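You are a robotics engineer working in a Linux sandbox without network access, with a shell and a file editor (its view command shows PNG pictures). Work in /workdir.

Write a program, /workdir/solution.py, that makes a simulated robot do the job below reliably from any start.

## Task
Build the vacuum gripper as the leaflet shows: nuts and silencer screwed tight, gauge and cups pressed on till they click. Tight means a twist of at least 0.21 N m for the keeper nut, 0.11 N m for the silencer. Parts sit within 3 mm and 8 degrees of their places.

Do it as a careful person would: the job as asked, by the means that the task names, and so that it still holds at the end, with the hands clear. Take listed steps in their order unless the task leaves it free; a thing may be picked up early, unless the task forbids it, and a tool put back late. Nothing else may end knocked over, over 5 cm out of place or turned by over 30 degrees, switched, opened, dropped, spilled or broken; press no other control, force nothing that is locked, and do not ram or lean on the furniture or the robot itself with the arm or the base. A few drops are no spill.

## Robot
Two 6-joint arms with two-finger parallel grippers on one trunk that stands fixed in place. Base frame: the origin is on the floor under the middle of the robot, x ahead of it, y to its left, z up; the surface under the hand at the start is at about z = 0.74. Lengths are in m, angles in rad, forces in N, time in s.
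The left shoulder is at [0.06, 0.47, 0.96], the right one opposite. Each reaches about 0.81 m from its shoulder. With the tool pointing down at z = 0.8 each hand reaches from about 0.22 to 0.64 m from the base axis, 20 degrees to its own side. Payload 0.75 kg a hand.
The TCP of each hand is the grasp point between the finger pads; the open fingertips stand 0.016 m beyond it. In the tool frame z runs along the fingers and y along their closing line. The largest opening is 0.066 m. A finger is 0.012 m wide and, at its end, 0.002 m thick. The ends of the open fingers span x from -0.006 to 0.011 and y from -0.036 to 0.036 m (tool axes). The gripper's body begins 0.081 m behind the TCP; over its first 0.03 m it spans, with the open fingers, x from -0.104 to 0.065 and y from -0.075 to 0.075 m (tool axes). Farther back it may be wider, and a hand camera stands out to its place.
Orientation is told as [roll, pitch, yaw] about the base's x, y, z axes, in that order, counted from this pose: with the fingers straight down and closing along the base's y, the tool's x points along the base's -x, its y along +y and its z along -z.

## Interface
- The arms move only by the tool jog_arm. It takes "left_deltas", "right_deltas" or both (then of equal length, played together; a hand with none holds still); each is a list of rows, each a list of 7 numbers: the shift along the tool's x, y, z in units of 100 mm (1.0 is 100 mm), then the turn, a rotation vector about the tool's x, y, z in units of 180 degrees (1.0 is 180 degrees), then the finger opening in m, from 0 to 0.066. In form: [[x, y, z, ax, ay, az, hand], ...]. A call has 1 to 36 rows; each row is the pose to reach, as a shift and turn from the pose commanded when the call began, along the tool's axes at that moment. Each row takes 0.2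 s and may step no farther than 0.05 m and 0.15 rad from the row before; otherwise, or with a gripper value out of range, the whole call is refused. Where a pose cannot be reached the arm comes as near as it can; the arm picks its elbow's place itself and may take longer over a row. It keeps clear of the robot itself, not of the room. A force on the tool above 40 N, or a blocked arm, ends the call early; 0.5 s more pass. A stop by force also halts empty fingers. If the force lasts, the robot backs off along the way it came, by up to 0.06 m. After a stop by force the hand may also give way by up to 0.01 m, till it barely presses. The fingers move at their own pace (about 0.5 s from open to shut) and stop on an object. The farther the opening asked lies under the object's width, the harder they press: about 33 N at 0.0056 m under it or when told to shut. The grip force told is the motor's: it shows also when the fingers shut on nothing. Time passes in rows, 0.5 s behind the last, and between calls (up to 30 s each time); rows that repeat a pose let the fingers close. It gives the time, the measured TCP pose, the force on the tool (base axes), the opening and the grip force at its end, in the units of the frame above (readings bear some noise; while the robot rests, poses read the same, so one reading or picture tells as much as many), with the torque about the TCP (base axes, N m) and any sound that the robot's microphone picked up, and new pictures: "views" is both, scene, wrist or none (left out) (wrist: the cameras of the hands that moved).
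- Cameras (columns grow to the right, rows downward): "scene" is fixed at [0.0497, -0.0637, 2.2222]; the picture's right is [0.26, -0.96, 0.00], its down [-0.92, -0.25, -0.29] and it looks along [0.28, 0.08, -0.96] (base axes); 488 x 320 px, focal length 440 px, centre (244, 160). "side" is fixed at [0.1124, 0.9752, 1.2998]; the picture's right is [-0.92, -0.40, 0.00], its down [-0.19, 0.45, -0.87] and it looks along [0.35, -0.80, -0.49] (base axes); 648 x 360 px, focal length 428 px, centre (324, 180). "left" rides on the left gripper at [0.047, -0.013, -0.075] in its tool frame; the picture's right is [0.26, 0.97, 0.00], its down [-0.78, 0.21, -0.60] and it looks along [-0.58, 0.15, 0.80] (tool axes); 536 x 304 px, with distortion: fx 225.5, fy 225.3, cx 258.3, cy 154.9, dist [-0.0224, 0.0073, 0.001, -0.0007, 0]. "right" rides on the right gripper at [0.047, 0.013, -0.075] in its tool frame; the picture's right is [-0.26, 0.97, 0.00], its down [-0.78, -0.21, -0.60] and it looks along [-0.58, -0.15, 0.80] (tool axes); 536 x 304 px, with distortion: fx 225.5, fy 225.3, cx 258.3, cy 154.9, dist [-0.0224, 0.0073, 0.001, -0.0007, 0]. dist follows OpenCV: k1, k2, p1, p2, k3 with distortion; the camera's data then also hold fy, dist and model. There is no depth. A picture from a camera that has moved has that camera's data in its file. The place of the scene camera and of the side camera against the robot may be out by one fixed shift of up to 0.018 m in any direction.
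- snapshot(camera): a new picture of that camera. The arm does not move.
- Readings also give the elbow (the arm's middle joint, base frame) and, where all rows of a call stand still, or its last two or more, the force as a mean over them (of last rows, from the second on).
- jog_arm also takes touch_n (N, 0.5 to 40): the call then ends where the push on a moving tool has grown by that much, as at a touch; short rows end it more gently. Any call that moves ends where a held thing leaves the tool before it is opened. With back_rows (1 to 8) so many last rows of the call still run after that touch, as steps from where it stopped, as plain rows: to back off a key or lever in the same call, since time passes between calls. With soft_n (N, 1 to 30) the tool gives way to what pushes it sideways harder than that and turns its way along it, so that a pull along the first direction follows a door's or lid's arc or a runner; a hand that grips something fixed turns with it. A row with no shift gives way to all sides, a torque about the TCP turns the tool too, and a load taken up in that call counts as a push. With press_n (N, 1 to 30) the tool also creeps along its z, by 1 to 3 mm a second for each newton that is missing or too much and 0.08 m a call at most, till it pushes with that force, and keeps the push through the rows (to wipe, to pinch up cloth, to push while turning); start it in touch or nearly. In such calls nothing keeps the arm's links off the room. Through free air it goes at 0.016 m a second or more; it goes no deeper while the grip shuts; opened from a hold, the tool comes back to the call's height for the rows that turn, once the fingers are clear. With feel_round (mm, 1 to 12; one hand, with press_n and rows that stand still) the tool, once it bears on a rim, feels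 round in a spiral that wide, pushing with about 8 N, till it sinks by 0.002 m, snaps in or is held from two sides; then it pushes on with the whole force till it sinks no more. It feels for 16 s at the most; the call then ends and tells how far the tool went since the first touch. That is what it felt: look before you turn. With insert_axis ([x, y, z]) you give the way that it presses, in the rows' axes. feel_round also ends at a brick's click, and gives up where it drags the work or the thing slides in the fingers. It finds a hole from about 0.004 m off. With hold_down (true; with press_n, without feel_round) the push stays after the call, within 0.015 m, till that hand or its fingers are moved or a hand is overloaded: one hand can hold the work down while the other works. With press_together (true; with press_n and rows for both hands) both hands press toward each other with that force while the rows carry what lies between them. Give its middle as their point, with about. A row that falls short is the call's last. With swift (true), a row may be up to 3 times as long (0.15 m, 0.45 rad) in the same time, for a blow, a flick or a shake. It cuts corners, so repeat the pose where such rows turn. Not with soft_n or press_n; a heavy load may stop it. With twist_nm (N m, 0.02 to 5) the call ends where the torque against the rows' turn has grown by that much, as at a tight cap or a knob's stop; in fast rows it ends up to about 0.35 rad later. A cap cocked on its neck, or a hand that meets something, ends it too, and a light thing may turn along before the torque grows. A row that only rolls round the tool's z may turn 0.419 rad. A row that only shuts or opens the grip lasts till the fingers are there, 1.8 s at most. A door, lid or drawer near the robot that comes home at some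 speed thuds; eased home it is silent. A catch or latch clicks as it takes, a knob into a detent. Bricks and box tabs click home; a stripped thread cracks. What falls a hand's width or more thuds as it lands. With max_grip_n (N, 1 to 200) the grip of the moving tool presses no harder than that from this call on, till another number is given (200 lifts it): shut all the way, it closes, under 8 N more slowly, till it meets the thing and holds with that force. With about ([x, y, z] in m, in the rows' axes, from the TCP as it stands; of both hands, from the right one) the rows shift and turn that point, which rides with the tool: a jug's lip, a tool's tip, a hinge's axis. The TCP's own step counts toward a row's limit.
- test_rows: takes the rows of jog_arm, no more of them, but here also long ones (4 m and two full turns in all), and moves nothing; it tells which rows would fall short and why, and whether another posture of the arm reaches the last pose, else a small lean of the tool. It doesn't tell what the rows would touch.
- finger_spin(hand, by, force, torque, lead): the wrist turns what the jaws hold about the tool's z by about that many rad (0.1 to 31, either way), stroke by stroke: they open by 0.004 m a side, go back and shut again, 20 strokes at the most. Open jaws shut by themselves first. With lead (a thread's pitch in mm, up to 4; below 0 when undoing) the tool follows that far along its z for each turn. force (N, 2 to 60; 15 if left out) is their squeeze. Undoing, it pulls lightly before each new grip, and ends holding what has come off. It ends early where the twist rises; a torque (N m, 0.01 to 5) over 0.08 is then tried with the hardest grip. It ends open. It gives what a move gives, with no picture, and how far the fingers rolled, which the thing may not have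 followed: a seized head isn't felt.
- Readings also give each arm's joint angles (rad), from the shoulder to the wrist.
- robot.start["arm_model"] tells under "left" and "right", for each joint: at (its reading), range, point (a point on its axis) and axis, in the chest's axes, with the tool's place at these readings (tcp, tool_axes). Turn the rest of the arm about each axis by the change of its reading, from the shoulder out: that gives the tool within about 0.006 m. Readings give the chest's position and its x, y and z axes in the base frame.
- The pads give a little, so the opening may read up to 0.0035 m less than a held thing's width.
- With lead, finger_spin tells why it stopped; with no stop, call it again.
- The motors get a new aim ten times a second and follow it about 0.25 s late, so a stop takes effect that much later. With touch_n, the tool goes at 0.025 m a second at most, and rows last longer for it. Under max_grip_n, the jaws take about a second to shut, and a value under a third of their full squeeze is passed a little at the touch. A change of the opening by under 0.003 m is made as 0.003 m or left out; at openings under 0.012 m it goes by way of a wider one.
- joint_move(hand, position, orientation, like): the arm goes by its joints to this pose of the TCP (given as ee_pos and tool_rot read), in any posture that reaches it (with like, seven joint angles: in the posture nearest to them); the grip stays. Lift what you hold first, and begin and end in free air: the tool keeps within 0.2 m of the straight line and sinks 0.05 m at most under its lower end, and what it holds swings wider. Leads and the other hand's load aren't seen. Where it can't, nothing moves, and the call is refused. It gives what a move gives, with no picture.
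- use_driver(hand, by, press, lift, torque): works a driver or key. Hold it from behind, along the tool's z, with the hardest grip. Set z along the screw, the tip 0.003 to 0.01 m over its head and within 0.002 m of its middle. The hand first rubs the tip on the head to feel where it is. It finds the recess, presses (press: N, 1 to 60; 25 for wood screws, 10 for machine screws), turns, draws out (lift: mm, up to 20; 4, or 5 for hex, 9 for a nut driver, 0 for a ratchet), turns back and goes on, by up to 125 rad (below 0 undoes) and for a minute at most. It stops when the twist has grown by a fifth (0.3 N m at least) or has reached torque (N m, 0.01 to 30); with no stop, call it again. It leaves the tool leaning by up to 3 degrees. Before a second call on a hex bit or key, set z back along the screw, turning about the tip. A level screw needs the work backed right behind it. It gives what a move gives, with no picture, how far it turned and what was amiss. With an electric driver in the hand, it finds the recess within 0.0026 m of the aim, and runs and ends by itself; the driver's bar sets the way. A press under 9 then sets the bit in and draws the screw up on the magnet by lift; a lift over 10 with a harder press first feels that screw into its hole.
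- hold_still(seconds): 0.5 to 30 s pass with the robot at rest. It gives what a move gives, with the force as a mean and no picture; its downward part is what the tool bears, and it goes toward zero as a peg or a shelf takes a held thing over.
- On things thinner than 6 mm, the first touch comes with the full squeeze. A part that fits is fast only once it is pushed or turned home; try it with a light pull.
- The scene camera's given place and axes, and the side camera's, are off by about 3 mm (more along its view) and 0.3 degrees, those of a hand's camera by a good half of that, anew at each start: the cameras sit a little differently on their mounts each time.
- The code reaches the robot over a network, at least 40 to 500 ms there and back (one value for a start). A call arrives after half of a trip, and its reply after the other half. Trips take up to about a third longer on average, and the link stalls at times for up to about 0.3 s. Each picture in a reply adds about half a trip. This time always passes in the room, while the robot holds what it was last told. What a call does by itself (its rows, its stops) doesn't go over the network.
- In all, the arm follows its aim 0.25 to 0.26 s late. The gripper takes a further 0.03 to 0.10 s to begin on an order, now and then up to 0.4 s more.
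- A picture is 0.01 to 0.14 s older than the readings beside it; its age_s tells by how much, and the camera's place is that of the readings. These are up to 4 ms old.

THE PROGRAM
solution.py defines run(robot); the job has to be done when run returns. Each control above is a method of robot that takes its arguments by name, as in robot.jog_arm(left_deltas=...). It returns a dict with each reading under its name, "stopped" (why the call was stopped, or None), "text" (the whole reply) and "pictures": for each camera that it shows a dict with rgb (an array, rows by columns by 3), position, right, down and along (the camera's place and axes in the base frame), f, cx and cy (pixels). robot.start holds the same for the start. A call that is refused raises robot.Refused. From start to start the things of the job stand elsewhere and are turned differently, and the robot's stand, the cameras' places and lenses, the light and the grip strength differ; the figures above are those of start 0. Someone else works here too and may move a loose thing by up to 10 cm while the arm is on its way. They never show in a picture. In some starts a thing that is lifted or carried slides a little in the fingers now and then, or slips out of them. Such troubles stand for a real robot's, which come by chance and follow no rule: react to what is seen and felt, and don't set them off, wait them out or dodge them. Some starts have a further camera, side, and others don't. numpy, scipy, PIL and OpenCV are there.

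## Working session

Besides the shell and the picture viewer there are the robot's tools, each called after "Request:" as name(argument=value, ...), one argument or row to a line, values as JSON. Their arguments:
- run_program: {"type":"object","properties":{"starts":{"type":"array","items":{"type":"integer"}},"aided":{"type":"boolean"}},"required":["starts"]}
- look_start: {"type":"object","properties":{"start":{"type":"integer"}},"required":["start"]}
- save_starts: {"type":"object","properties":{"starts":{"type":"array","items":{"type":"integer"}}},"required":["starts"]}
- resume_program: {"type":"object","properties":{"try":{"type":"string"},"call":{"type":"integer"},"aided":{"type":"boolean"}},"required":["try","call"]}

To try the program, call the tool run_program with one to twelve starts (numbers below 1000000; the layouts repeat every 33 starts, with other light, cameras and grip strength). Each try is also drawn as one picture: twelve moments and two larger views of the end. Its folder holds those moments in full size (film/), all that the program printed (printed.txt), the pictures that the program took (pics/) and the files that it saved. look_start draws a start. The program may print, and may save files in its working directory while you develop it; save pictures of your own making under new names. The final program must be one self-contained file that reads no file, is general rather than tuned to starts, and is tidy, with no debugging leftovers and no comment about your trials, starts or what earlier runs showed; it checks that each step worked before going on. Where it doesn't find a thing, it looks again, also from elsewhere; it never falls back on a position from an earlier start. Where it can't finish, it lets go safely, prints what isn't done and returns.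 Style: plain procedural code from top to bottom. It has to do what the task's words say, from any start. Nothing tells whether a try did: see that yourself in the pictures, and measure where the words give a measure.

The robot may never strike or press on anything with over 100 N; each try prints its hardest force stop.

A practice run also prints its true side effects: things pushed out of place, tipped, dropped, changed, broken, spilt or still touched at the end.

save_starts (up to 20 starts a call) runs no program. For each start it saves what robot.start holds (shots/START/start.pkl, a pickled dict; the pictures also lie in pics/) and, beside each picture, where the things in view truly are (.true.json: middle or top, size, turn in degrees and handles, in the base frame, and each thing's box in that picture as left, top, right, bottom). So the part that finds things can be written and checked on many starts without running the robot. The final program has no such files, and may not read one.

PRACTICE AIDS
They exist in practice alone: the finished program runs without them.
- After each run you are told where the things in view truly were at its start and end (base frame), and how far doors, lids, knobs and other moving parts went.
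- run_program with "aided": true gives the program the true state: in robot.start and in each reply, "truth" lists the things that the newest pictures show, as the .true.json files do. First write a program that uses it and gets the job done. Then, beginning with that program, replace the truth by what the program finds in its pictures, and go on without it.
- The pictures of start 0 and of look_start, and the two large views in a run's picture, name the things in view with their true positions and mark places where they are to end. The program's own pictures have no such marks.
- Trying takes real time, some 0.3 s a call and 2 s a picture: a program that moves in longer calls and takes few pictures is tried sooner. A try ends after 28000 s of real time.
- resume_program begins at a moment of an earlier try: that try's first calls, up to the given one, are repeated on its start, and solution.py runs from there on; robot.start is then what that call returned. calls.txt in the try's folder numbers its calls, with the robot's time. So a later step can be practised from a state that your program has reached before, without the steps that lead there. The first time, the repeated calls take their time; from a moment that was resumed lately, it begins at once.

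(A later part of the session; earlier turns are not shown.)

View /tmp/ends.png

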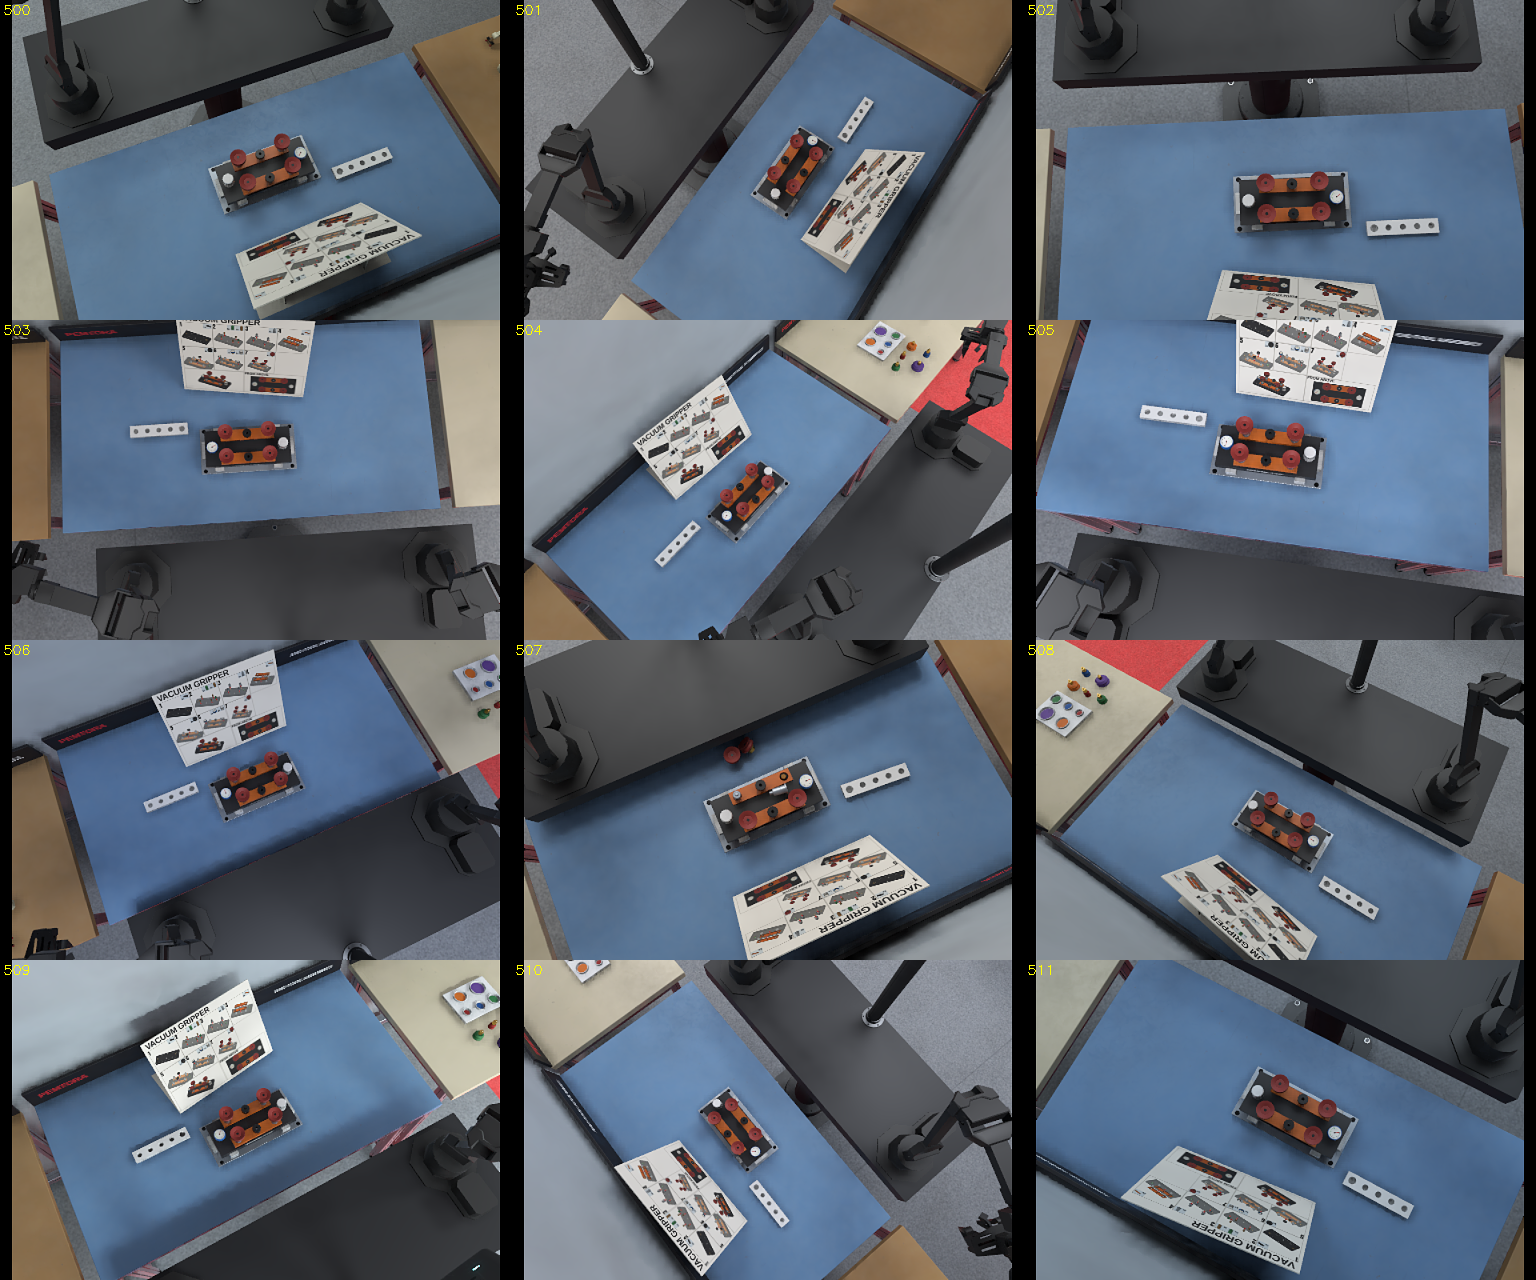

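```bash
cd /workdir && cat src/a_base.py src/d_motion.py
```

```text
"""Builds the vacuum gripper on its manifold plate: cartridge, filters, stems, keeper bars, nuts, gauge, silencer, cups.

The scene camera finds the plate and the parts by their colours. The hands' cameras fit each thing's outline, and every sighting
of the plate refines how far the arms' readings are off. Each part is taken, lined up over its seat by sight, pushed or screwed
home and looked at again. After a trouble the hands are freed, the table is surveyed anew and the step is planned afresh.

Poses are 4 x 4 matrices in the base frame unless said otherwise; lengths are in m, the shapes' figures in mm.
"""
import itertools
import math

import cv2
import numpy as np
from scipy.spatial.transform import Rotation

UP = np.array([0.0, 0.0, 1.0])
DOWN = np.diag([-1.0, 1.0, -1.0])
JOINTS = [0, 1, 3, 4, 5, 6]
TABLE = 0.74
OPEN = 0.066
STIFFNESS = np.array([100, 265, 235, 72, 72, 30])

world = {}


class Trouble(Exception):
    """A step went otherwise than planned."""


# ---------------------------------------------------------------- geometry

def unit(v):
    return v / (np.linalg.norm(v, axis=-1, keepdims=True) + 1e-12)


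def turn(vector):
    return cv2.Rodrigues(np.asarray(vector, float))[0]


def turn_vector(R):
    return Rotation.from_matrix(R).as_rotvec()


def about_y(a):
    c, s = math.cos(a), math.sin(a)
    return np.array([[c, 0, s], [0, 1, 0], [-s, 0, c]])


def about_z(a):
    c, s = math.cos(a), math.sin(a)
    return np.array([[c, -s, 0], [s, c, 0], [0, 0, 1]])


def pose(p, R=np.eye(3)):
    T = np.eye(4)
    T[:3, :3], T[:3, 3] = R, p
    return T


def inverse(T):
    return pose(-T[:3, :3].T @ T[:3, 3], T[:3, :3].T)


def apply(T, points):
    return np.asarray(points) @ T[:3, :3].T + T[:3, 3]


def shifted(T, d):
    return pose(T[:3, 3] + d, T[:3, :3])


def nudged(T, d, centre):
    """T shifted by d[:3] and turned by d[3:] about centre."""
    R = turn(d[3:])
    return pose(R @ (T[:3, 3] - centre) + centre + d[:3], R @ T[:3, :3])


def apart(A, B):
    return np.linalg.norm(A[:3, 3] - B[:3, 3]), np.linalg.norm(turn_vector(A[:3, :3].T @ B[:3, :3]))


def yaw_of(T):
    return math.atan2(T[1, 0], T[0, 0])


def upright(T):
    return T[2, 2] > 0.95


def hand_axes(heading, lean):
    """Fingers closing level and leaning by lean from straight down toward heading."""
    return about_z(heading) @ about_y(-lean) @ DOWN


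# -------------------------------------------------------------- kinematics

def make_arm(name, start):
    model = start["arm_model"][name]
    points = np.array(model["point"]) + np.round(start["chest position"], 3)
    at = np.array(model["at"])[JOINTS]
    sign = float(np.sign(model["axis"][0][2]))
    upper = (about_z(sign * at[0]) @ about_y(at[1])).T @ (points[3] - points[1])
    arm = {
        "name": name, "sign": sign, "side": float(np.sign(points[1][1])), "shoulder": points[1], "upper": upper * [1, 0, 1],
        "fore": np.linalg.norm(points[5] - points[3]),
        "tool": np.linalg.norm(np.array(model["tcp"]) - model["point"][5]),
        "q": at, "way": np.zeros(6), "grip": OPEN, "opening": OPEN, "held": None, "hold": 0.0,
        "offsets": np.zeros(6), "slot": slice(4, 16) if name == "left" else slice(16, 28),
    }
    arm["command"] = at - lag(at, arm["way"])
    picture = start["pictures"][name]
    arm["mount"] = arm["given mount"] = inverse(read_pose(arm, start)) @ camera_pose(picture)
    return arm


def read_pose(arm, reply):
    R = Rotation.from_euler("xyz", reply[arm["name"] + "_tool_rot"]).as_matrix() @ DOWN
    return pose(reply[arm["name"] + "_ee_pos"], R)


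def camera_pose(picture):
    axes = np.array([picture["right"], picture["down"], picture["along"]], float).T
    return pose(picture["position"], Rotation.from_matrix(axes).as_matrix())


def chain(arm, q):
    """The tool's pose and each joint's axis and a point on it."""
    s = arm["sign"]
    R0 = about_z(s * q[0])
    elbow = arm["shoulder"] + R0 @ about_y(q[1]) @ arm["upper"]
    R2 = R0 @ about_y(q[1] + q[2])
    wrist = elbow + arm["fore"] * R2[:, 2]
    R4 = R2 @ about_z(s * q[3]) @ about_y(q[4])
    R = R4 @ about_z(s * q[5])
    axes = np.array([s * UP, R0[:, 1], R0[:, 1], s * R2[:, 2], R4[:, 1], s * R[:, 2]])
    points = np.array([arm["shoulder"], arm["shoulder"], elbow, wrist, wrist, wrist])
    return pose(wrist + arm["tool"] * R[:, 2], R), axes, points


def forward(arm, q):
    return chain(arm, q)[0]


def jacobian(arm, q, point=None):
    T, axes, points = chain(arm, q)
    return np.vstack([np.cross(axes, (T[:3, 3] if point is None else point) - points).T, axes.T])


def solve(arm, T):
    """The joint angles (elbow up, wrist bent down) that give the tool's pose T, or None."""
    s = arm["sign"]
    x, y, z = T[:3, 3] - arm["tool"] * T[:3, 2] - arm["shoulder"]
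    a, b = math.hypot(arm["upper"][0], arm["upper"][2]), arm["fore"]
    crank = math.atan2(arm["upper"][0], arm["upper"][2])
    c = (x * x + y * y + z * z - a * a - b * b) / (2 * a * b)
    if abs(c) > 1:
        return None
    bend = math.acos(c)
    waist = math.atan2(y, x)
    shoulder = math.atan2(math.hypot(x, y), z) - math.atan2(b * math.sin(bend), a + b * c) - crank
    W = (about_z(waist) @ about_y(shoulder + bend + crank)).T @ T[:3, :3]
    return np.array([s * waist, shoulder, bend + crank, s * math.atan2(W[1, 2], W[0, 2]),
                     math.acos(min(1.0, max(-1.0, W[2, 2]))), s * math.atan2(W[2, 1], -W[2, 0])])


def hand_pose(arm):
    """Where the tool truly is: the joints' readings with their offsets."""
    return forward(arm, arm["q"] + arm["offsets"])


def friction(q):
    return np.array([0.0026, 0.005 + 0.58 * sag(q)[1], 0.0075, 0.0025, 0.0045, 0.0035])


def sag(q):
    tip = math.sin(q[1] + q[2]) * math.cos(q[4]) + math.cos(q[1] + q[2]) * math.sin(q[4]) * math.cos(q[3])
    return np.array([0, 0.02 * math.sin(q[1]) + 0.008 * math.cos(q[1]) + 0.01 * math.sin(q[1] + q[2]) + 0.002 * tip,
                     0.008 * math.sin(q[1] + q[2]), -0.007 * math.sin(q[1] + q[2]) * math.sin(q[4]) * math.sin(q[3]),
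                     0.007 * (math.cos(q[1] + q[2]) * math.sin(q[4]) + math.sin(q[1] + q[2]) * math.cos(q[4]) * math.cos(q[3])), 0])


def lag(q, way):
    """How far each joint rests from its command after last moving the way given."""
    return sag(q) - 0.9 * way * friction(q)
# ------------------------------------------------------------------- moving

def note_reply(reply):
    for arm in world["arms"]:
        arm["q"] = np.array(reply[arm["name"] + "_joint angles"])[JOINTS]
        arm["opening"] = reply[arm["name"] + "_opening"]
    world["reply"] = reply  # dev
    world["heard"] += str(reply.get("heard", ""))
    return reply


def take_picture(camera):
    reply = world["robot"].snapshot(camera=camera)
    world["heard"] += str(reply.get("heard", ""))
    return make_view(camera, reply["pictures"][camera])


def send(arm, commands, **options):
    """Commands the joints through these angles, one row each or more where a step is too long."""
    poses, last = [], arm["command"]
    for command in commands:
        shift, angle = apart(forward(arm, last), forward(arm, command))
        n = int(max(shift / 0.046, angle / 0.148)) + 1
        poses += [last + (command - last) * (k + 1) / n for k in range(n)]
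        last = command
    for first in range(0, len(poses), 36):
        origin = inverse(forward(arm, arm["command"]))
        steps = [origin @ forward(arm, q) for q in poses[first:first + 36]]
        rows = [[*map(float, 10 * D[:3, 3]), *map(float, turn_vector(D[:3, :3]) / math.pi), arm["grip"]] for D in steps]
        reply = note_reply(world["robot"].jog_arm(**{arm["name"] + "_deltas": rows}, **options))
        arm["command"] = poses[first:first + 36][-1]
        if reply["stopped"]:
            say("STOP", reply["stopped"])  # dev
            arm["way"] = np.zeros(6)
            anchor(arm)
        if arm["held"] and (arm["opening"] < arm["hold"] - 0.004 or "left the tool" in (reply["stopped"] or "")):
            raise Trouble("the %s slipped" % arm["held"]["kind"]["name"])
        if reply["stopped"]:
            break
    return reply


def anchor(arm):
    """Sets the command held for the arm by its readings; the hand must be free."""
    arm["command"] = arm["q"] - lag(arm["q"], arm["way"])


def send_freely(arm, commands):
    """Sends commands on which the hand is to meet nothing, and goes on where it was stopped by an open finger coming off a part."""
    way, reply = arm["way"], send(arm, commands)
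    if "left the tool" in (reply["stopped"] or ""):
        arm["way"] = way
        reply = send(arm, commands[np.linalg.norm(np.array(commands) - arm["command"], axis=1).argmin():])
    anchor(arm)
    if reply["stopped"]:
        raise Trouble("the %s arm met something" % arm["name"])
    return reply


def follow(arm, path, free=True, wait=0, push=0.0, **options):
    """After wait rows, takes the true joint angles along the path, leading each joint by its friction and bearing down by push (N)."""
    commands, mark = [arm["command"]] * wait, arm["q"]
    for q in np.array(path) - arm["offsets"]:
        moving = abs(q - mark) > 0.0012
        arm["way"] = np.where(moving, np.sign(q - mark), arm["way"])
        mark = np.where(moving, q, mark)
        commands.append(mark - lag(q, arm["way"]) - push * jacobian(arm, q)[2] / STIFFNESS)
    return send_freely(arm, commands) if free else send(arm, commands, **options)


def paced(arm, corners, speed):
    """Rows along a line of joint angles at speed (m/s), easing in and out."""
    fine = np.vstack([np.linspace(a, b, 12)[1:] for a, b in zip(corners, corners[1:])])
    fine = np.vstack([corners[0], fine])
    poses = [forward(arm, q) for q in fine]
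    steps = [max(d / (0.2 * speed), a / min(0.12, 0.8 * speed)) for d, a in map(apart, poses, poses[1:])]
    along = np.concatenate([[0], np.cumsum(steps) + 1e-9 * np.arange(1, len(fine))])
    n = math.ceil(along[-1] + 1)
    pace = np.minimum(np.minimum(np.arange(n) + 1, n - np.arange(n) - 0.4) / 2, 1)
    marks = np.cumsum(pace) / pace.sum() * along[-1]
    return np.column_stack([np.interp(marks, along, column) for column in fine.T])


def move(arm, corners, speed=0.18):
    return follow(arm, paced(arm, [arm["q"] + arm["offsets"], *corners], speed))


def slide(arm, shift, tip, speed=0.03, rest=0, free=True):
    """Shifts the point tip of the tool with no commanded turn, allowing for the play that friction gives each joint."""
    q, command, way = arm["q"] + arm["offsets"], arm["command"], arm["way"]
    origin, aim, play = apply(forward(arm, q), tip), forward(arm, command), 0.9 * friction(q)
    n = int(np.linalg.norm(shift) / (0.2 * speed)) + 1
    sent, commands = np.zeros(3), []
    for k in range(n):
        goal, best = origin + np.asarray(shift) * (k + 1) / n, None
        for _ in range(25):
            trial = solve(arm, shifted(aim, sent))
            if trial is None:
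                break
            change = trial - command + sag(trial) - sag(command)
            taken = np.clip(way + change / play, -1, 1)
            moved = q + change - (taken - way) * play
            miss = goal - apply(forward(arm, moved), tip)
            if best is None or np.linalg.norm(miss) < best[0]:
                best = np.linalg.norm(miss), sent, trial, taken, moved
            if best[0] < 0.00005:
                break
            sent = sent + 0.7 * miss
        if best:
            _, sent, command, way, q = best
        commands.append(command)
    arm["way"] = way
    return (send_freely if free else send)(arm, commands + commands[-1:] * rest)


def bear(arm, poses, force):
    """Commands the tool through these poses with a downward push of force (N) on top."""
    commands, last = [], arm["q"] + arm["offsets"]
    for T in poses:
        q = solve(arm, T)
        if q is not None:
            arm["way"], last = np.where(abs(q - last) > 1e-9, np.clip((q - last) / 0.001, -1, 1), arm["way"]), q
            commands.append(q - arm["offsets"] - lag(q, arm["way"]) - force * jacobian(arm, q, apply(T, GRIP))[2] / STIFFNESS)
    return send(arm, commands or [arm["command"]])


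def set_grip(arm, opening, rows=1):
    arm["grip"] = float(np.clip(opening, 0, OPEN))
    return send(arm, [arm["command"]] * rows)
```

```bash
cd /workdir && cat src/f_plan.py
```

```text
# ------------------------------------------------------ keeping the hand clear

GRIP = np.array([0.0025, 0.0, 0.007])
TRAVEL = 0.92
PARK = np.array([-1.2, -0.45, 2.0, 0.0, 1.59, 0.0])
LEANS = np.radians(np.arange(0, 46, 5))


def box_skin(x0, x1, y0, y1, z0, z1):
    """Points about 11 mm apart on a box's sides and front, given in mm."""
    axes = [np.linspace(a, b, int(abs(b - a) / 11) + 2) for a, b in ((x0, x1), (y0, y1), (z0, z1))]
    x, y, z = (grid.ravel() for grid in np.meshgrid(*axes))
    return np.column_stack([x, y, z])[(x == x0) | (x == x1) | (y == y0) | (y == y1) | (z == z1)] / 1000


def finger_skin():
    rings = []
    for z in range(16, -76, -9):
        low, high = np.interp(-z, [-16, 40, 75], [-3, -18, -25]), np.interp(-z, [-16, 40, 60], [8, 24, 34])
        rings.append(box_skin(low, high, 0, np.interp(-z, [-16, 40, 60], [3, 20, 32]), z, z + 1e-3))
    skin = np.vstack(rings)
    return np.unique(skin.round(4), axis=0)


FINGER = finger_skin()
BODY = np.vstack([box_skin(-30, 30, -75, 75, -111, -81), box_skin(-104, -30, -26, 26, -125, -81),
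                  box_skin(30, 59, -28, 28, -81, -69), box_skin(30, 65, -28, 28, -105, -81), box_skin(-35, 35, -40, 40, -170, -111)])


def hand_skin(opening):
    finger = FINGER + [0, opening / 2, 0]
    return np.vstack([finger, finger * [1, -1, 1], BODY])


def block(T, half_x, half_y, radius, top):
    """An upright box with rounded corners: its middle, the way it is turned, its half sizes and its top."""
    return [T[0, 3], T[1, 3], *unit(T[:2, 0]), half_x, half_y, radius, top]


def part_blocks(part):
    T, kind, doubt = part["T"], part["kind"], 0.0 if part["built"] else 0.001 if part["seen"] else 0.003
    if upright(T):
        return [block(T, 0, half, radius + doubt, T[2, 3] + top) for half, radius, top in kind["steps"]]
    middle, (half, radius, _) = apply(T, UP * kind["height"] / 2), kind["steps"][0]
    return [block(pose(middle), 0, 0, math.hypot(half + radius, kind["height"] / 2) + doubt, middle[2] + radius)]


def fixed_blocks():
    """The table, the plate with its fittings, and the furniture."""
    plate, top = world["plate"], world["plate"][2, 3]
    rows = [block(plate, 2, 2, 0, TABLE - 0.002), block(plate, 0.062, 0.145, 0, top), block(plate, 0.081, 0.167, 0, TABLE + 0.032),
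            block(plate @ at_mm(0, -118), 0, 0, 0.0125, top + 0.0055), block(plate @ at_mm(0, 118), 0, 0, 0.008, top + 0.013)]
    return rows + [block(plate @ at_mm(x, y), 0, 0, 0.005, top + 0.021) for x, y in STUDS] + world["furniture"]


def blocks(skip=None):
    """All that the hand has to keep clear of, but for the part skip."""
    parts = [part for part in world["parts"] if part is not skip and part["T"] is not None]
    return np.array(fixed_blocks() + [row for part in parts for row in part_blocks(part)])


def gaps(points, rows):
    """Each point's distance from each block."""
    x, y, c, s, half_x, half_y, radius, top = rows.T
    dx, dy = points[:, :1] - x, points[:, 1:2] - y
    u, v = abs(c * dx + s * dy) - half_x, abs(c * dy - s * dx) - half_y
    side = np.hypot(np.maximum(u, 0), np.maximum(v, 0)) + np.minimum(np.maximum(u, v), 0) - radius
    over = points[:, 2:] - top
    return np.hypot(np.maximum(side, 0), np.maximum(over, 0)) + np.minimum(np.maximum(side, over), 0)


def clearance(T, skin, rows):
    """The least distance of the points skin, carried by T, from the blocks; fingertips may come close to what is under them."""
    points = apply(T, skin)
    rows = rows[gaps(T[None, :3, 3], rows)[0] < 0.24]
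    low = points[:, 2] < rows[:, 7].max(initial=0) + 0.05
    if not low.any():
        return 0.05
    leave = 0.008 * np.outer(skin[low, 2] > -0.012, rows[:, 7] < T[2, 3] - 0.008)
    return min(0.05, (gaps(points[low], rows) + leave).min())


def strain(arm, T):
    """How awkward the posture is that gives the tool's pose T; infinite where it is out of bounds."""
    q = solve(arm, T)
    if q is None or not (q[1] - arm["offsets"][1] < 1.228 and 0.48 < q[2] < 2.8
                         and abs(q[3]) < 1.4 and 0.2 < q[4] < 2.1 and abs(q[5]) < 2.7):
        return math.inf
    edge = max(0.0, 0.62 - q[2], q[1] - 1.13, 0.32 - q[4])
    return 2 * max(0.0, 1.0 - q[2]) + 12 * edge + 0.4 * q[3] ** 2 + 0.05 * q[5] ** 2 + max(0.0, 0.6 - q[4])


def bearing(arm, point):
    return math.atan2(point[1] - arm["shoulder"][1], point[0] - arm["shoulder"][0])


def tip_drop(lean):
    """How far the fingertips reach below the point of grip, with a little to spare."""
    return 0.009 * math.cos(lean) + 0.0075 * abs(math.sin(lean)) + 0.001


def grip_at(point, lean):
    R = hand_axes(math.pi / 2, lean)
    return inverse(pose(point - R @ GRIP, R))


def grips_of(kind):
    """The ways in which the hand can hold an upright part, as (cost, the part's pose in the tool's frame)."""
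    return [(lean ** 2 - 25 * along, grip_at([0, along, max(kind["hold"], tip_drop(lean))], lean))
            for along in ((0.0,) if kind["round"] else (0.0, -0.02, -0.038)) for lean in LEANS]


def fetch_grips(kind):
    """Grips that will do only to fetch a part from a tight place: by its very top, or with the hand leaning back."""
    tops = [(cost + lean ** 2, grip_at([0, 0, min(kind["height"], 0.04) + over], lean)) for cost, over in ((1.0, 0.001), (3.0, 0.004))
            for lean in np.radians([*range(0, 35, 5), *np.arange(35, 56, 2.5)])]
    backs = [(1.0 + lean ** 2, grip_at([0, 0, max(kind["hold"], tip_drop(lean))], -lean)) for lean in LEANS[2:8]]
    return tops + backs if kind["round"] else []


def side_grips(kind):
    """The ways in which the hand can hold a part that lies, or that it is to lay down or turn over: across it, or by its ends."""
    if not kind["round"]:
        return grips_of(kind)
    grips, hold = [], min(kind["hold"], kind["height"] - 0.005)
    for lean in np.radians([35, 40, 45, 50, 55, 70, 90, 110, 125, 130, 135, 140, 145, 160, 180]):
        over = max(0.0, tip_drop(lean - math.pi / 2) - kind["width"] / 2)
        along = min(hold, kind["height"] - tip_drop(math.pi - lean)) if lean > 2 else hold
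        along = kind["height"] / 2 if kind["even"] and abs(math.cos(lean)) < 0.5 else along
        grips += [(0.0, grip_at([0, -side * over, along], side * lean)) for side in (1, -1)]
    endwise = inverse(pose(kind["height"] / 2 * UP, np.eye(3)[:, [2, 0, 1]]))
    return grips + [(1.0, grip_at([0, 0, max(0.0, tip_drop(lean) - kind["width"] / 2)], lean) @ endwise)
                    for lean in np.radians(np.arange(-50, 51, 10))]


def by_its_ends(grip):
    return abs(grip[1, 2]) > 0.7


def span(kind, grip):
    """How wide a part is between the fingers."""
    return kind["height"] if by_its_ends(grip) else kind["width"]


def skew_of(grip):
    """The sine of the angle by which a part lies askew between the fingers."""
    return min(abs(grip[1, 2]), math.hypot(grip[0, 2], grip[2, 2]))


def opening_for(kind, grip):
    return min(OPEN, span(kind, grip) + 0.02 + 0.012 * skew_of(grip))


def alike(arm, kind, T):
    """The frames that give the same part as T does, with their x level."""
    if not kind["round"]:
        return [T, T @ pose(np.zeros(3), about_z(math.pi))]
    if abs(T[2, 2]) > 0.95:
        stand = np.eye(3) if T[2, 2] > 0 else DOWN
        return [pose(T[:3, 3], about_z(bearing(arm, T[:3, 3]) + a) @ stand) for a in np.radians(np.arange(-270, 90, 10))]
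    x = unit(np.cross(UP, T[:3, 2]))
    frames = [pose(T[:3, 3], np.column_stack([s * x, np.cross(T[:3, 2], s * x), T[:3, 2]])) for s in (1, -1)]
    return frames + [frame @ pose(kind["height"] * UP, DOWN) for frame in frames if kind["even"]]


def stance_cost(arm, T, skin, rows, rise):
    """The cost of bringing the hand down by rise to T."""
    cost = max(strain(arm, T), strain(arm, shifted(T, rise * UP)))
    gap = clearance(T, skin, rows) + world["leeway"] if cost < math.inf else 0
    return cost + (0.008 / gap) ** 2 if gap > 0.002 else math.inf


def stances(arm, kind, T, grips, margin, rows, wanted=None, rise=0.05):
    """For each grip that can hold a part at T, by its number, the least cost and the part's frame that goes with it."""
    frames, best = alike(arm, kind, T), {}
    if np.linalg.norm(T[:2, 3] - arm["shoulder"][:2]) > 0.8:
        return best
    for number in range(len(grips)) if wanted is None else wanted:
        grip = grips[number][1]
        skin, tools = hand_skin(min(OPEN, span(kind, grip) + margin)), [frame @ inverse(grip) for frame in frames]
        for least, k in sorted((strain(arm, tool), k) for k, tool in enumerate(tools) if tool[2, 2] < -0.5):
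            if least + 0.1 < best.get(number, (math.inf,))[0]:
                cost = stance_cost(arm, tools[k], skin, rows, rise)
                if cost < best.get(number, (math.inf,))[0]:
                    best[number] = cost, frames[k]
    return best


def best_carry(arm, grips, gets, puts):
    """The cheapest way to take a part by one of gets and set it down by one of puts."""
    carries = [{"cost": grips[n][0] + gets[n][0] + puts[n][0], "arm": arm, "grip": grips[n][1], "from": gets[n][1], "to": puts[n][1]}
               for n in gets if n in puts]
    return min(carries, key=lambda carry: carry["cost"], default={"cost": math.inf})


def cheapest(plans):
    return min((plan for plan in plans if plan["cost"] < math.inf), key=lambda plan: plan["cost"], default=None)


def free_spots(part, arms, count):
    """Places on the table, well apart, where the part can stand free and these arms reach it."""
    x, y = np.meshgrid(np.arange(0.22, 0.68, 0.02), np.arange(-0.5, 0.51, 0.02))
    points = np.column_stack([x.ravel(), y.ravel(), np.full(x.size, TABLE + 0.003)])
    half, radius, _ = part["kind"]["steps"].max(0)
    rows, spots = blocks(part)[1:], []
    far = np.max([np.linalg.norm(points[:, :2] - arm["shoulder"][:2], axis=1) for arm in arms], 0)
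    for yaw in np.radians([0, 25, -25, 50, -50, 90] if half else [0]):
        way = half * about_z(yaw)[:, 1]
        room = np.min([np.minimum(gaps(points + s * way, rows).min(1), inset(points + s * way) + 0.005)
                       for s in np.linspace(-1, 1, 7 if half else 1)], 0) - radius
        cost = 0.04 / np.maximum(room, 1e-4) + 25 * np.maximum(0, far - 0.57) + 2 * abs(far - 0.45)
        spots += [(cost[k], pose(points[k] - 0.003 * UP, about_z(yaw))) for k in np.flatnonzero((room > 0.012) & (far < 0.75))]
    chosen = []
    for _, T in sorted(spots, key=lambda spot: spot[0]):
        if len(chosen) < count and all(np.linalg.norm(T[:3, 3] - S[:3, 3]) > 0.045 or abs(T[1, 0] - S[1, 0]) > 0.1 for S in chosen):
            chosen.append(T)
    return chosen


def arc_of(arm, kind, seat, grip, rows):
    """The widest turn that the hand can give a part on its seat with this grip, and the part's frame where it begins."""
    skin, frames = hand_skin(kind["width"] + 0.016), alike(arm, kind, seat)[::-1]
    best, run = (0.0, None), 0
    for k, frame in enumerate(frames):
        tool = frame @ inverse(grip)
        q = solve(arm, tool)
        free = strain(arm, tool) < math.inf and q[2] > 0.66 and q[4] > 0.45 and solve(arm, shifted(tool, 0.05 * UP)) is not None
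        run = run + 1 if free and clearance(tool, skin, rows) > 0.005 else 0
        if run > 2 and (run - 1) * math.radians(10) > best[0]:
            best = (run - 1) * math.radians(10), frames[k + 1 - run]
    return min(best[0], 3.8), best[1]


def seat_stances(arm, kind, seat, grips, rows):
    """As stances, for a part that is brought to its seat; one with a thread needs room to turn."""
    if kind["joint"] != "thread":
        return stances(arm, kind, seat, grips, 0.008, rows, rise=kind["entry"] + 0.025)
    arcs = [arc_of(arm, kind, seat, grip, rows) for _, grip in grips]
    return {number: (1.0 / arc, frame) for number, (arc, frame) in enumerate(arcs) if arc}


def least_cost(grips, options):
    return min((cost + grips[n][0] for n, (cost, _) in options.items()), default=math.inf)


def plan_part(loose, seat):
    """Of these upright parts, the one that is best brought to seat, and its first carry: to the seat, or to a place on the way."""
    kind, arms = loose[0]["kind"], world["arms"]
    grips, plans = grips_of(kind) + fetch_grips(kind), []
    puts = [seat_stances(arm, kind, seat, grips_of(kind), blocks(loose[0] if len(loose) == 1 else None)) for arm in arms]
    gets = [[stances(arm, kind, part["T"], grips, 0.02, blocks(part)) for arm in arms] for part in loose]
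    for part, own in zip(loose, gets):
        plans += [dict(best_carry(arm, grips, get, put), part=part, final=True) for arm, get, put in zip(arms, own, puts)]
    if min(plan["cost"] for plan in plans) > 3.0:
        pairs = [(least_cost(grips, get) + least_cost(grips, put), k, i, j)
                 for k, own in enumerate(gets) for i, get in enumerate(own) for j, put in enumerate(puts)]
        for cost, k, i, j in sorted(pairs)[:2]:
            part, rows = loose[k], blocks(loose[k])
            for spot in free_spots(part, [arms[i], arms[j]], 8 if kind["round"] else 24) if cost < math.inf else ():
                second = best_carry(arms[j], grips, stances(arms[j], kind, spot, grips, 0.02, rows, puts[j]), puts[j])
                if second["cost"] < math.inf:
                    first = best_carry(arms[i], grips, gets[k][i], stances(arms[i], kind, spot, grips, 0.012, rows, gets[k][i]))
                    plans.append(dict(first, cost=first["cost"] + second["cost"] + 1.0, part=part, final=False))
    return cheapest(plans)


def reach_cost(kind, T, rows):
    """The cost of the easiest way to take an upright part."""
    grips = grips_of(kind) + fetch_grips(kind)
    return min(least_cost(grips, stances(arm, kind, T, grips, 0.02, rows)) for arm in world["arms"])


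def plan_aside(part, later):
    """A carry that takes an upright part to a free place, where it is within easy reach also past the blocks later."""
    kind, rows = part["kind"], blocks(part)
    grips, plans = grips_of(kind) + fetch_grips(kind), []
    for arm in world["arms"]:
        gets = stances(arm, kind, part["T"], grips, 0.02, rows)
        for spot in free_spots(part, [arm], 6) if gets else ():
            carry = best_carry(arm, grips, gets, stances(arm, kind, spot, grips, 0.012, rows, gets))
            if np.linalg.norm((spot - part["T"])[:2, 3]) > 0.05 and carry["cost"] < math.inf:
                plans.append(dict(carry, cost=carry["cost"] + reach_cost(kind, spot, np.vstack([rows, later])), part=part, final=False))
    return cheapest(plans)


def plan_nearer(part):
    """A short carry toward a shoulder, for an upright part at the edge of reach."""
    kind, rows = part["kind"], blocks(part)
    grips, plans = grips_of(kind) + fetch_grips(kind), []
    for arm in world["arms"]:
        gets = stances(arm, kind, part["T"], grips, 0.02, rows)
        steps = [d * about_z(bearing(arm, part["T"][:3, 3]) + a)[:, 0] for d in (0.03, 0.06, 0.1) for a in (-0.6, 0, 0.6)]
        for spot in [shifted(part["T"], -step) for step in steps] if gets else ():
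            if gaps(apply(spot, kind["corners"]), rows[1:]).min() > 0.01 and inset(spot[:3, 3]) > 0.03:
                carry = best_carry(arm, grips, gets, stances(arm, kind, spot, grips, 0.012, rows, gets))
                plans.append(dict(carry, cost=carry["cost"] + 2 * reach_cost(kind, spot, rows), part=part, final=False))
    return cheapest(plans)


def towed(T, shift):
    """The poses of a bar that is drawn by shift at the hole in its +y end, while the rest of it trails."""
    hook, along, poses = apply(T, HOLE), T[:3, 1], []
    for _ in range(12):
        hook, along = hook + shift / 12, unit(0.114 * along + shift / 12)
        poses.append(pose(hook - HOLE[1] * along, about_z(math.atan2(-along[0], along[1]))))
    return poses


def plan_towing(part):
    """A way to draw a bar that the hand cannot grip to where it can, with the shut fingers hooked in one of its holes."""
    kind, rows, skin, tows = part["kind"], blocks(part), hand_skin(0.0), []
    spine = np.linspace([0, -0.075, 0.005], [0, 0.075, 0.005], 7)
    grips = [(lean ** 2, grip_at([0, -0.004 * math.sin(lean), tip_drop(lean) + 0.002], lean)) for lean in (*LEANS[:8], *-LEANS[2:6])]
    shifts = [d * about_z(a)[:, 0] for d in (0.05, 0.09, 0.14) for a in np.radians(np.arange(0, 360, 22.5))]
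    least = min(0.03, gaps(apply(part["T"], spine), rows[1:]).min() - 0.002)
    for T in alike(None, kind, part["T"]):
        for arm in world["arms"]:
            hooks = stances(arm, {"round": True, "width": 0.0}, pose(apply(T, HOLE)), grips, 0.0, rows)
            tools = [(grips[n][0] + cost, frame @ inverse(grips[n][1])) for n, (cost, frame) in hooks.items()]
            for shift in shifts if hooks else ():
                way = towed(T, shift)
                if gaps(np.vstack([apply(B, spine) for B in way]), rows[1:]).min() <= least or inset(apply(way[-1], spine)).min() <= 0:
                    continue
                costs = [cost + max(stance_cost(arm, shifted(tool, s * shift), skin, rows, 0.03) for s in (0.33, 0.67, 1))
                         for cost, tool in tools]
                if min(costs) < math.inf:
                    tows.append({"cost": min(costs) + 2 * reach_cost(kind, way[-1], rows) + 10 * np.linalg.norm(shift), "arm": arm,
                                 "part": part, "grip": inverse(tools[np.argmin(costs)][1]) @ T, "from": T, "to": way[-1], "tow": shift})
    return cheapest(tows)


def plan_clearing(part):
    """A carry that takes away one of the loose things that stand close round a part."""
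    others = [other for other in world["parts"]
              if other is not part and not other["built"] and other["T"] is not None and upright(other["T"])]
    near = sorted((gaps(middle_of(part)[None], np.array(part_blocks(other))).min(), k) for k, other in enumerate(others))
    return next(filter(None, (plan_aside(others[k], part_blocks(part)) for gap, k in near if gap < 0.1)), None)


def judged(part):
    """Whether a part still lies as it did when it was decided to leave it till its turn."""
    return "judged" in part and np.linalg.norm((part["judged"] - part["T"])[:3, 2:] * [0.02, 1]) < 0.008


def plan_ahead():
    """A carry that fetches a part from behind the plate, where what is to be built would bar the way to it."""
    later, fixed = [], fixed_blocks()
    for name, places in STEPS:
        kind = KINDS[name]
        for x, y in places:
            later += part_blocks({"kind": kind, "T": world["plate"] @ at_mm(x, y, kind["seat"]), "built": True})
        for part in loose_parts(kind):
            if part["T"] is None or not upright(part["T"]) or judged(part):
                continue
            if 0 < gaps(part["T"][None, :3, 3], np.array(fixed[1:2]))[0, 0] < 0.16:
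                cost = reach_cost(kind, part["T"], np.array(fixed + later))
                carry = plan_aside(part, later) if cost > 3.5 and cost > reach_cost(kind, part["T"], np.array(fixed)) + 1 else None
                if carry:
                    return carry
            part["judged"] = part["T"].copy()
    return None


def plan_righting(part):
    """A carry that stands a fallen part up, or else lays it down so that the next carry can, or at least brings it to a free place."""
    kind, rows = part["kind"], blocks(part)
    grips, plans = side_grips(kind), []
    lying = [rest for rest in kind["rests"] if abs(rest[2, 2]) < 0.15][:18]
    middle = middle_of(part)
    same = [nudged(part["T"], np.array([*-middle[:2], -floor_under(middle), 0, 0, a]), middle) for a in np.arange(0, 6.2, 0.785)]
    for arm in world["arms"]:
        gets = stances(arm, kind, part["T"], grips, 0.016, rows)
        for spot in free_spots(part, [arm], 4) if gets else ():
            puts = stances(arm, kind, spot, grips, 0.012, rows)
            plans.append(best_carry(arm, grips, gets, puts))
            for T in [shifted(rest, spot[:3, 3]) for rest in lying + same] if plans[-1]["cost"] > 5 else ():
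                between = stances(arm, kind, T, grips, 0.016, rows)
                first, second = best_carry(arm, grips, gets, between), best_carry(arm, grips, between, puts)
                far = np.linalg.norm((T - part["T"])[:2, 3]) > 0.06
                plans.append(dict(first, cost=first["cost"] + min(second["cost"], 20.0 if far else math.inf) + 2.0))
    return cheapest([dict(plan, part=part, final=False) for plan in plans])


def plan_rescue(part):
    """A grip askew or with the very fingertips on a fallen part, for where no other has room; the part is then just put away."""
    kind, rows, options, best = part["kind"], blocks(part), [], {"cost": math.inf}
    headings, leans = np.radians(np.arange(0, 360, 10)), np.radians([*range(-30, 35, 10), *np.arange(35, 58, 2.5)])
    for heading, lean in itertools.product(headings, leans) if kind["round"] else ():
        R = hand_axes(heading, lean)
        x, y, _ = R[:, 1] @ part["T"][:3, :3]
        frame = part["T"] @ pose(np.zeros(3), about_z(math.atan2(y, x)))
        lies = pose(np.zeros(3), R.T) @ frame
        point = middle_of(part) if by_its_ends(lies) or kind["even"] else apply(frame, kind["hold"] * UP)
        for back in (0.0, 0.004, 0.007) if skew_of(lies) < 0.65 else ():
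            T = pose(point - R @ (GRIP + back * UP), R)
            T[2, 3] += max(0.0, floor_under(point) + tip_drop(lean) - apply(T, GRIP)[2])
            options += [(8 * skew_of(lies) + 400 * back, arm, frame, T) for arm in world["arms"] if strain(arm, T) < math.inf]
    for cost, arm, frame, T in sorted(options, key=lambda option: option[0]):
        grip = inverse(T) @ frame
        cost += stance_cost(arm, T, hand_skin(opening_for(kind, grip)), rows, 0.05) if cost < best["cost"] else 0
        if cost < best["cost"]:
            best = {"cost": cost, "arm": arm, "part": part, "grip": grip, "from": frame, "to": None, "final": False}
    return cheapest([best])


def raised(arm, T, height, back=0.0):
    """Joint angles for T lifted to height, drawn toward the shoulder by back, or by more where reach asks for it."""
    inward = unit((arm["shoulder"] - T[:3, 3]) * [1, 1, 0])
    for draw in np.arange(back, back + 0.1, 0.005):
        q = solve(arm, shifted(T, draw * inward + UP * max(0.0, height - T[2, 3])))
        if q is not None and q[2] > 0.46:
            return q
    return solve(arm, T)


def travel(arm, goal):
    """Up from where the hand is, across clear of everything, and down to the joint angles goal."""
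    if goal is None:
        raise Trouble("a place is out of reach")
    here, there, rows = hand_pose(arm), forward(arm, goal), blocks(arm["held"])
    skin = hand_skin(max(arm["grip"], arm["opening"]))[::2]
    if arm["held"]:
        kind = arm["held"]["kind"]
        skin = np.vstack([skin, apply(arm["in hand"], np.vstack([kind["corners"][::2], kind["paint"][::4, :3]]))])
    wanted = min([0.025] + [clearance(forward(arm, raised(arm, T, TRAVEL)), skin, rows) - 0.002 for T in (here, there)])
    routes = []
    for above, back in ((-0.05, 0), (0, 0), (0, 0.05), (0.04, 0.05), (0.04, 0.12), (0.09, 0.2)):
        height, level = TRAVEL + above, TRAVEL + min(above, 0)
        corners = [raised(arm, here, level), raised(arm, here, height, back), raised(arm, there, height, back), raised(arm, there, level)]
        way = np.vstack([np.linspace(a, b, int(abs(a - b).max() / 0.05) + 2) for a, b in zip(corners, corners[1:])])
        routes.append((min(clearance(forward(arm, q), skin, rows) for q in way) - 0.008 * (height < TRAVEL), level, corners))
        if routes[-1][0] > wanted:
            break
    _, level, corners = max(routes, key=lambda route: route[0])
    rising = [raised(arm, here, z) for z in np.arange(here[2, 3] + 0.025, level, 0.025)]
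    sinking = [raised(arm, there, z) for z in np.arange(there[2, 3] + 0.025, level, 0.025)]
    return move(arm, rising + corners + sinking[::-1] + [goal])


def parked(arm):
    return abs(arm["q"] + arm["offsets"] - PARK).max() < 0.2


def make_way(arm=None):
    """Parks all arms but this one."""
    for other in world["arms"]:
        if other is not arm and not parked(other):
            travel(other, PARK)
```

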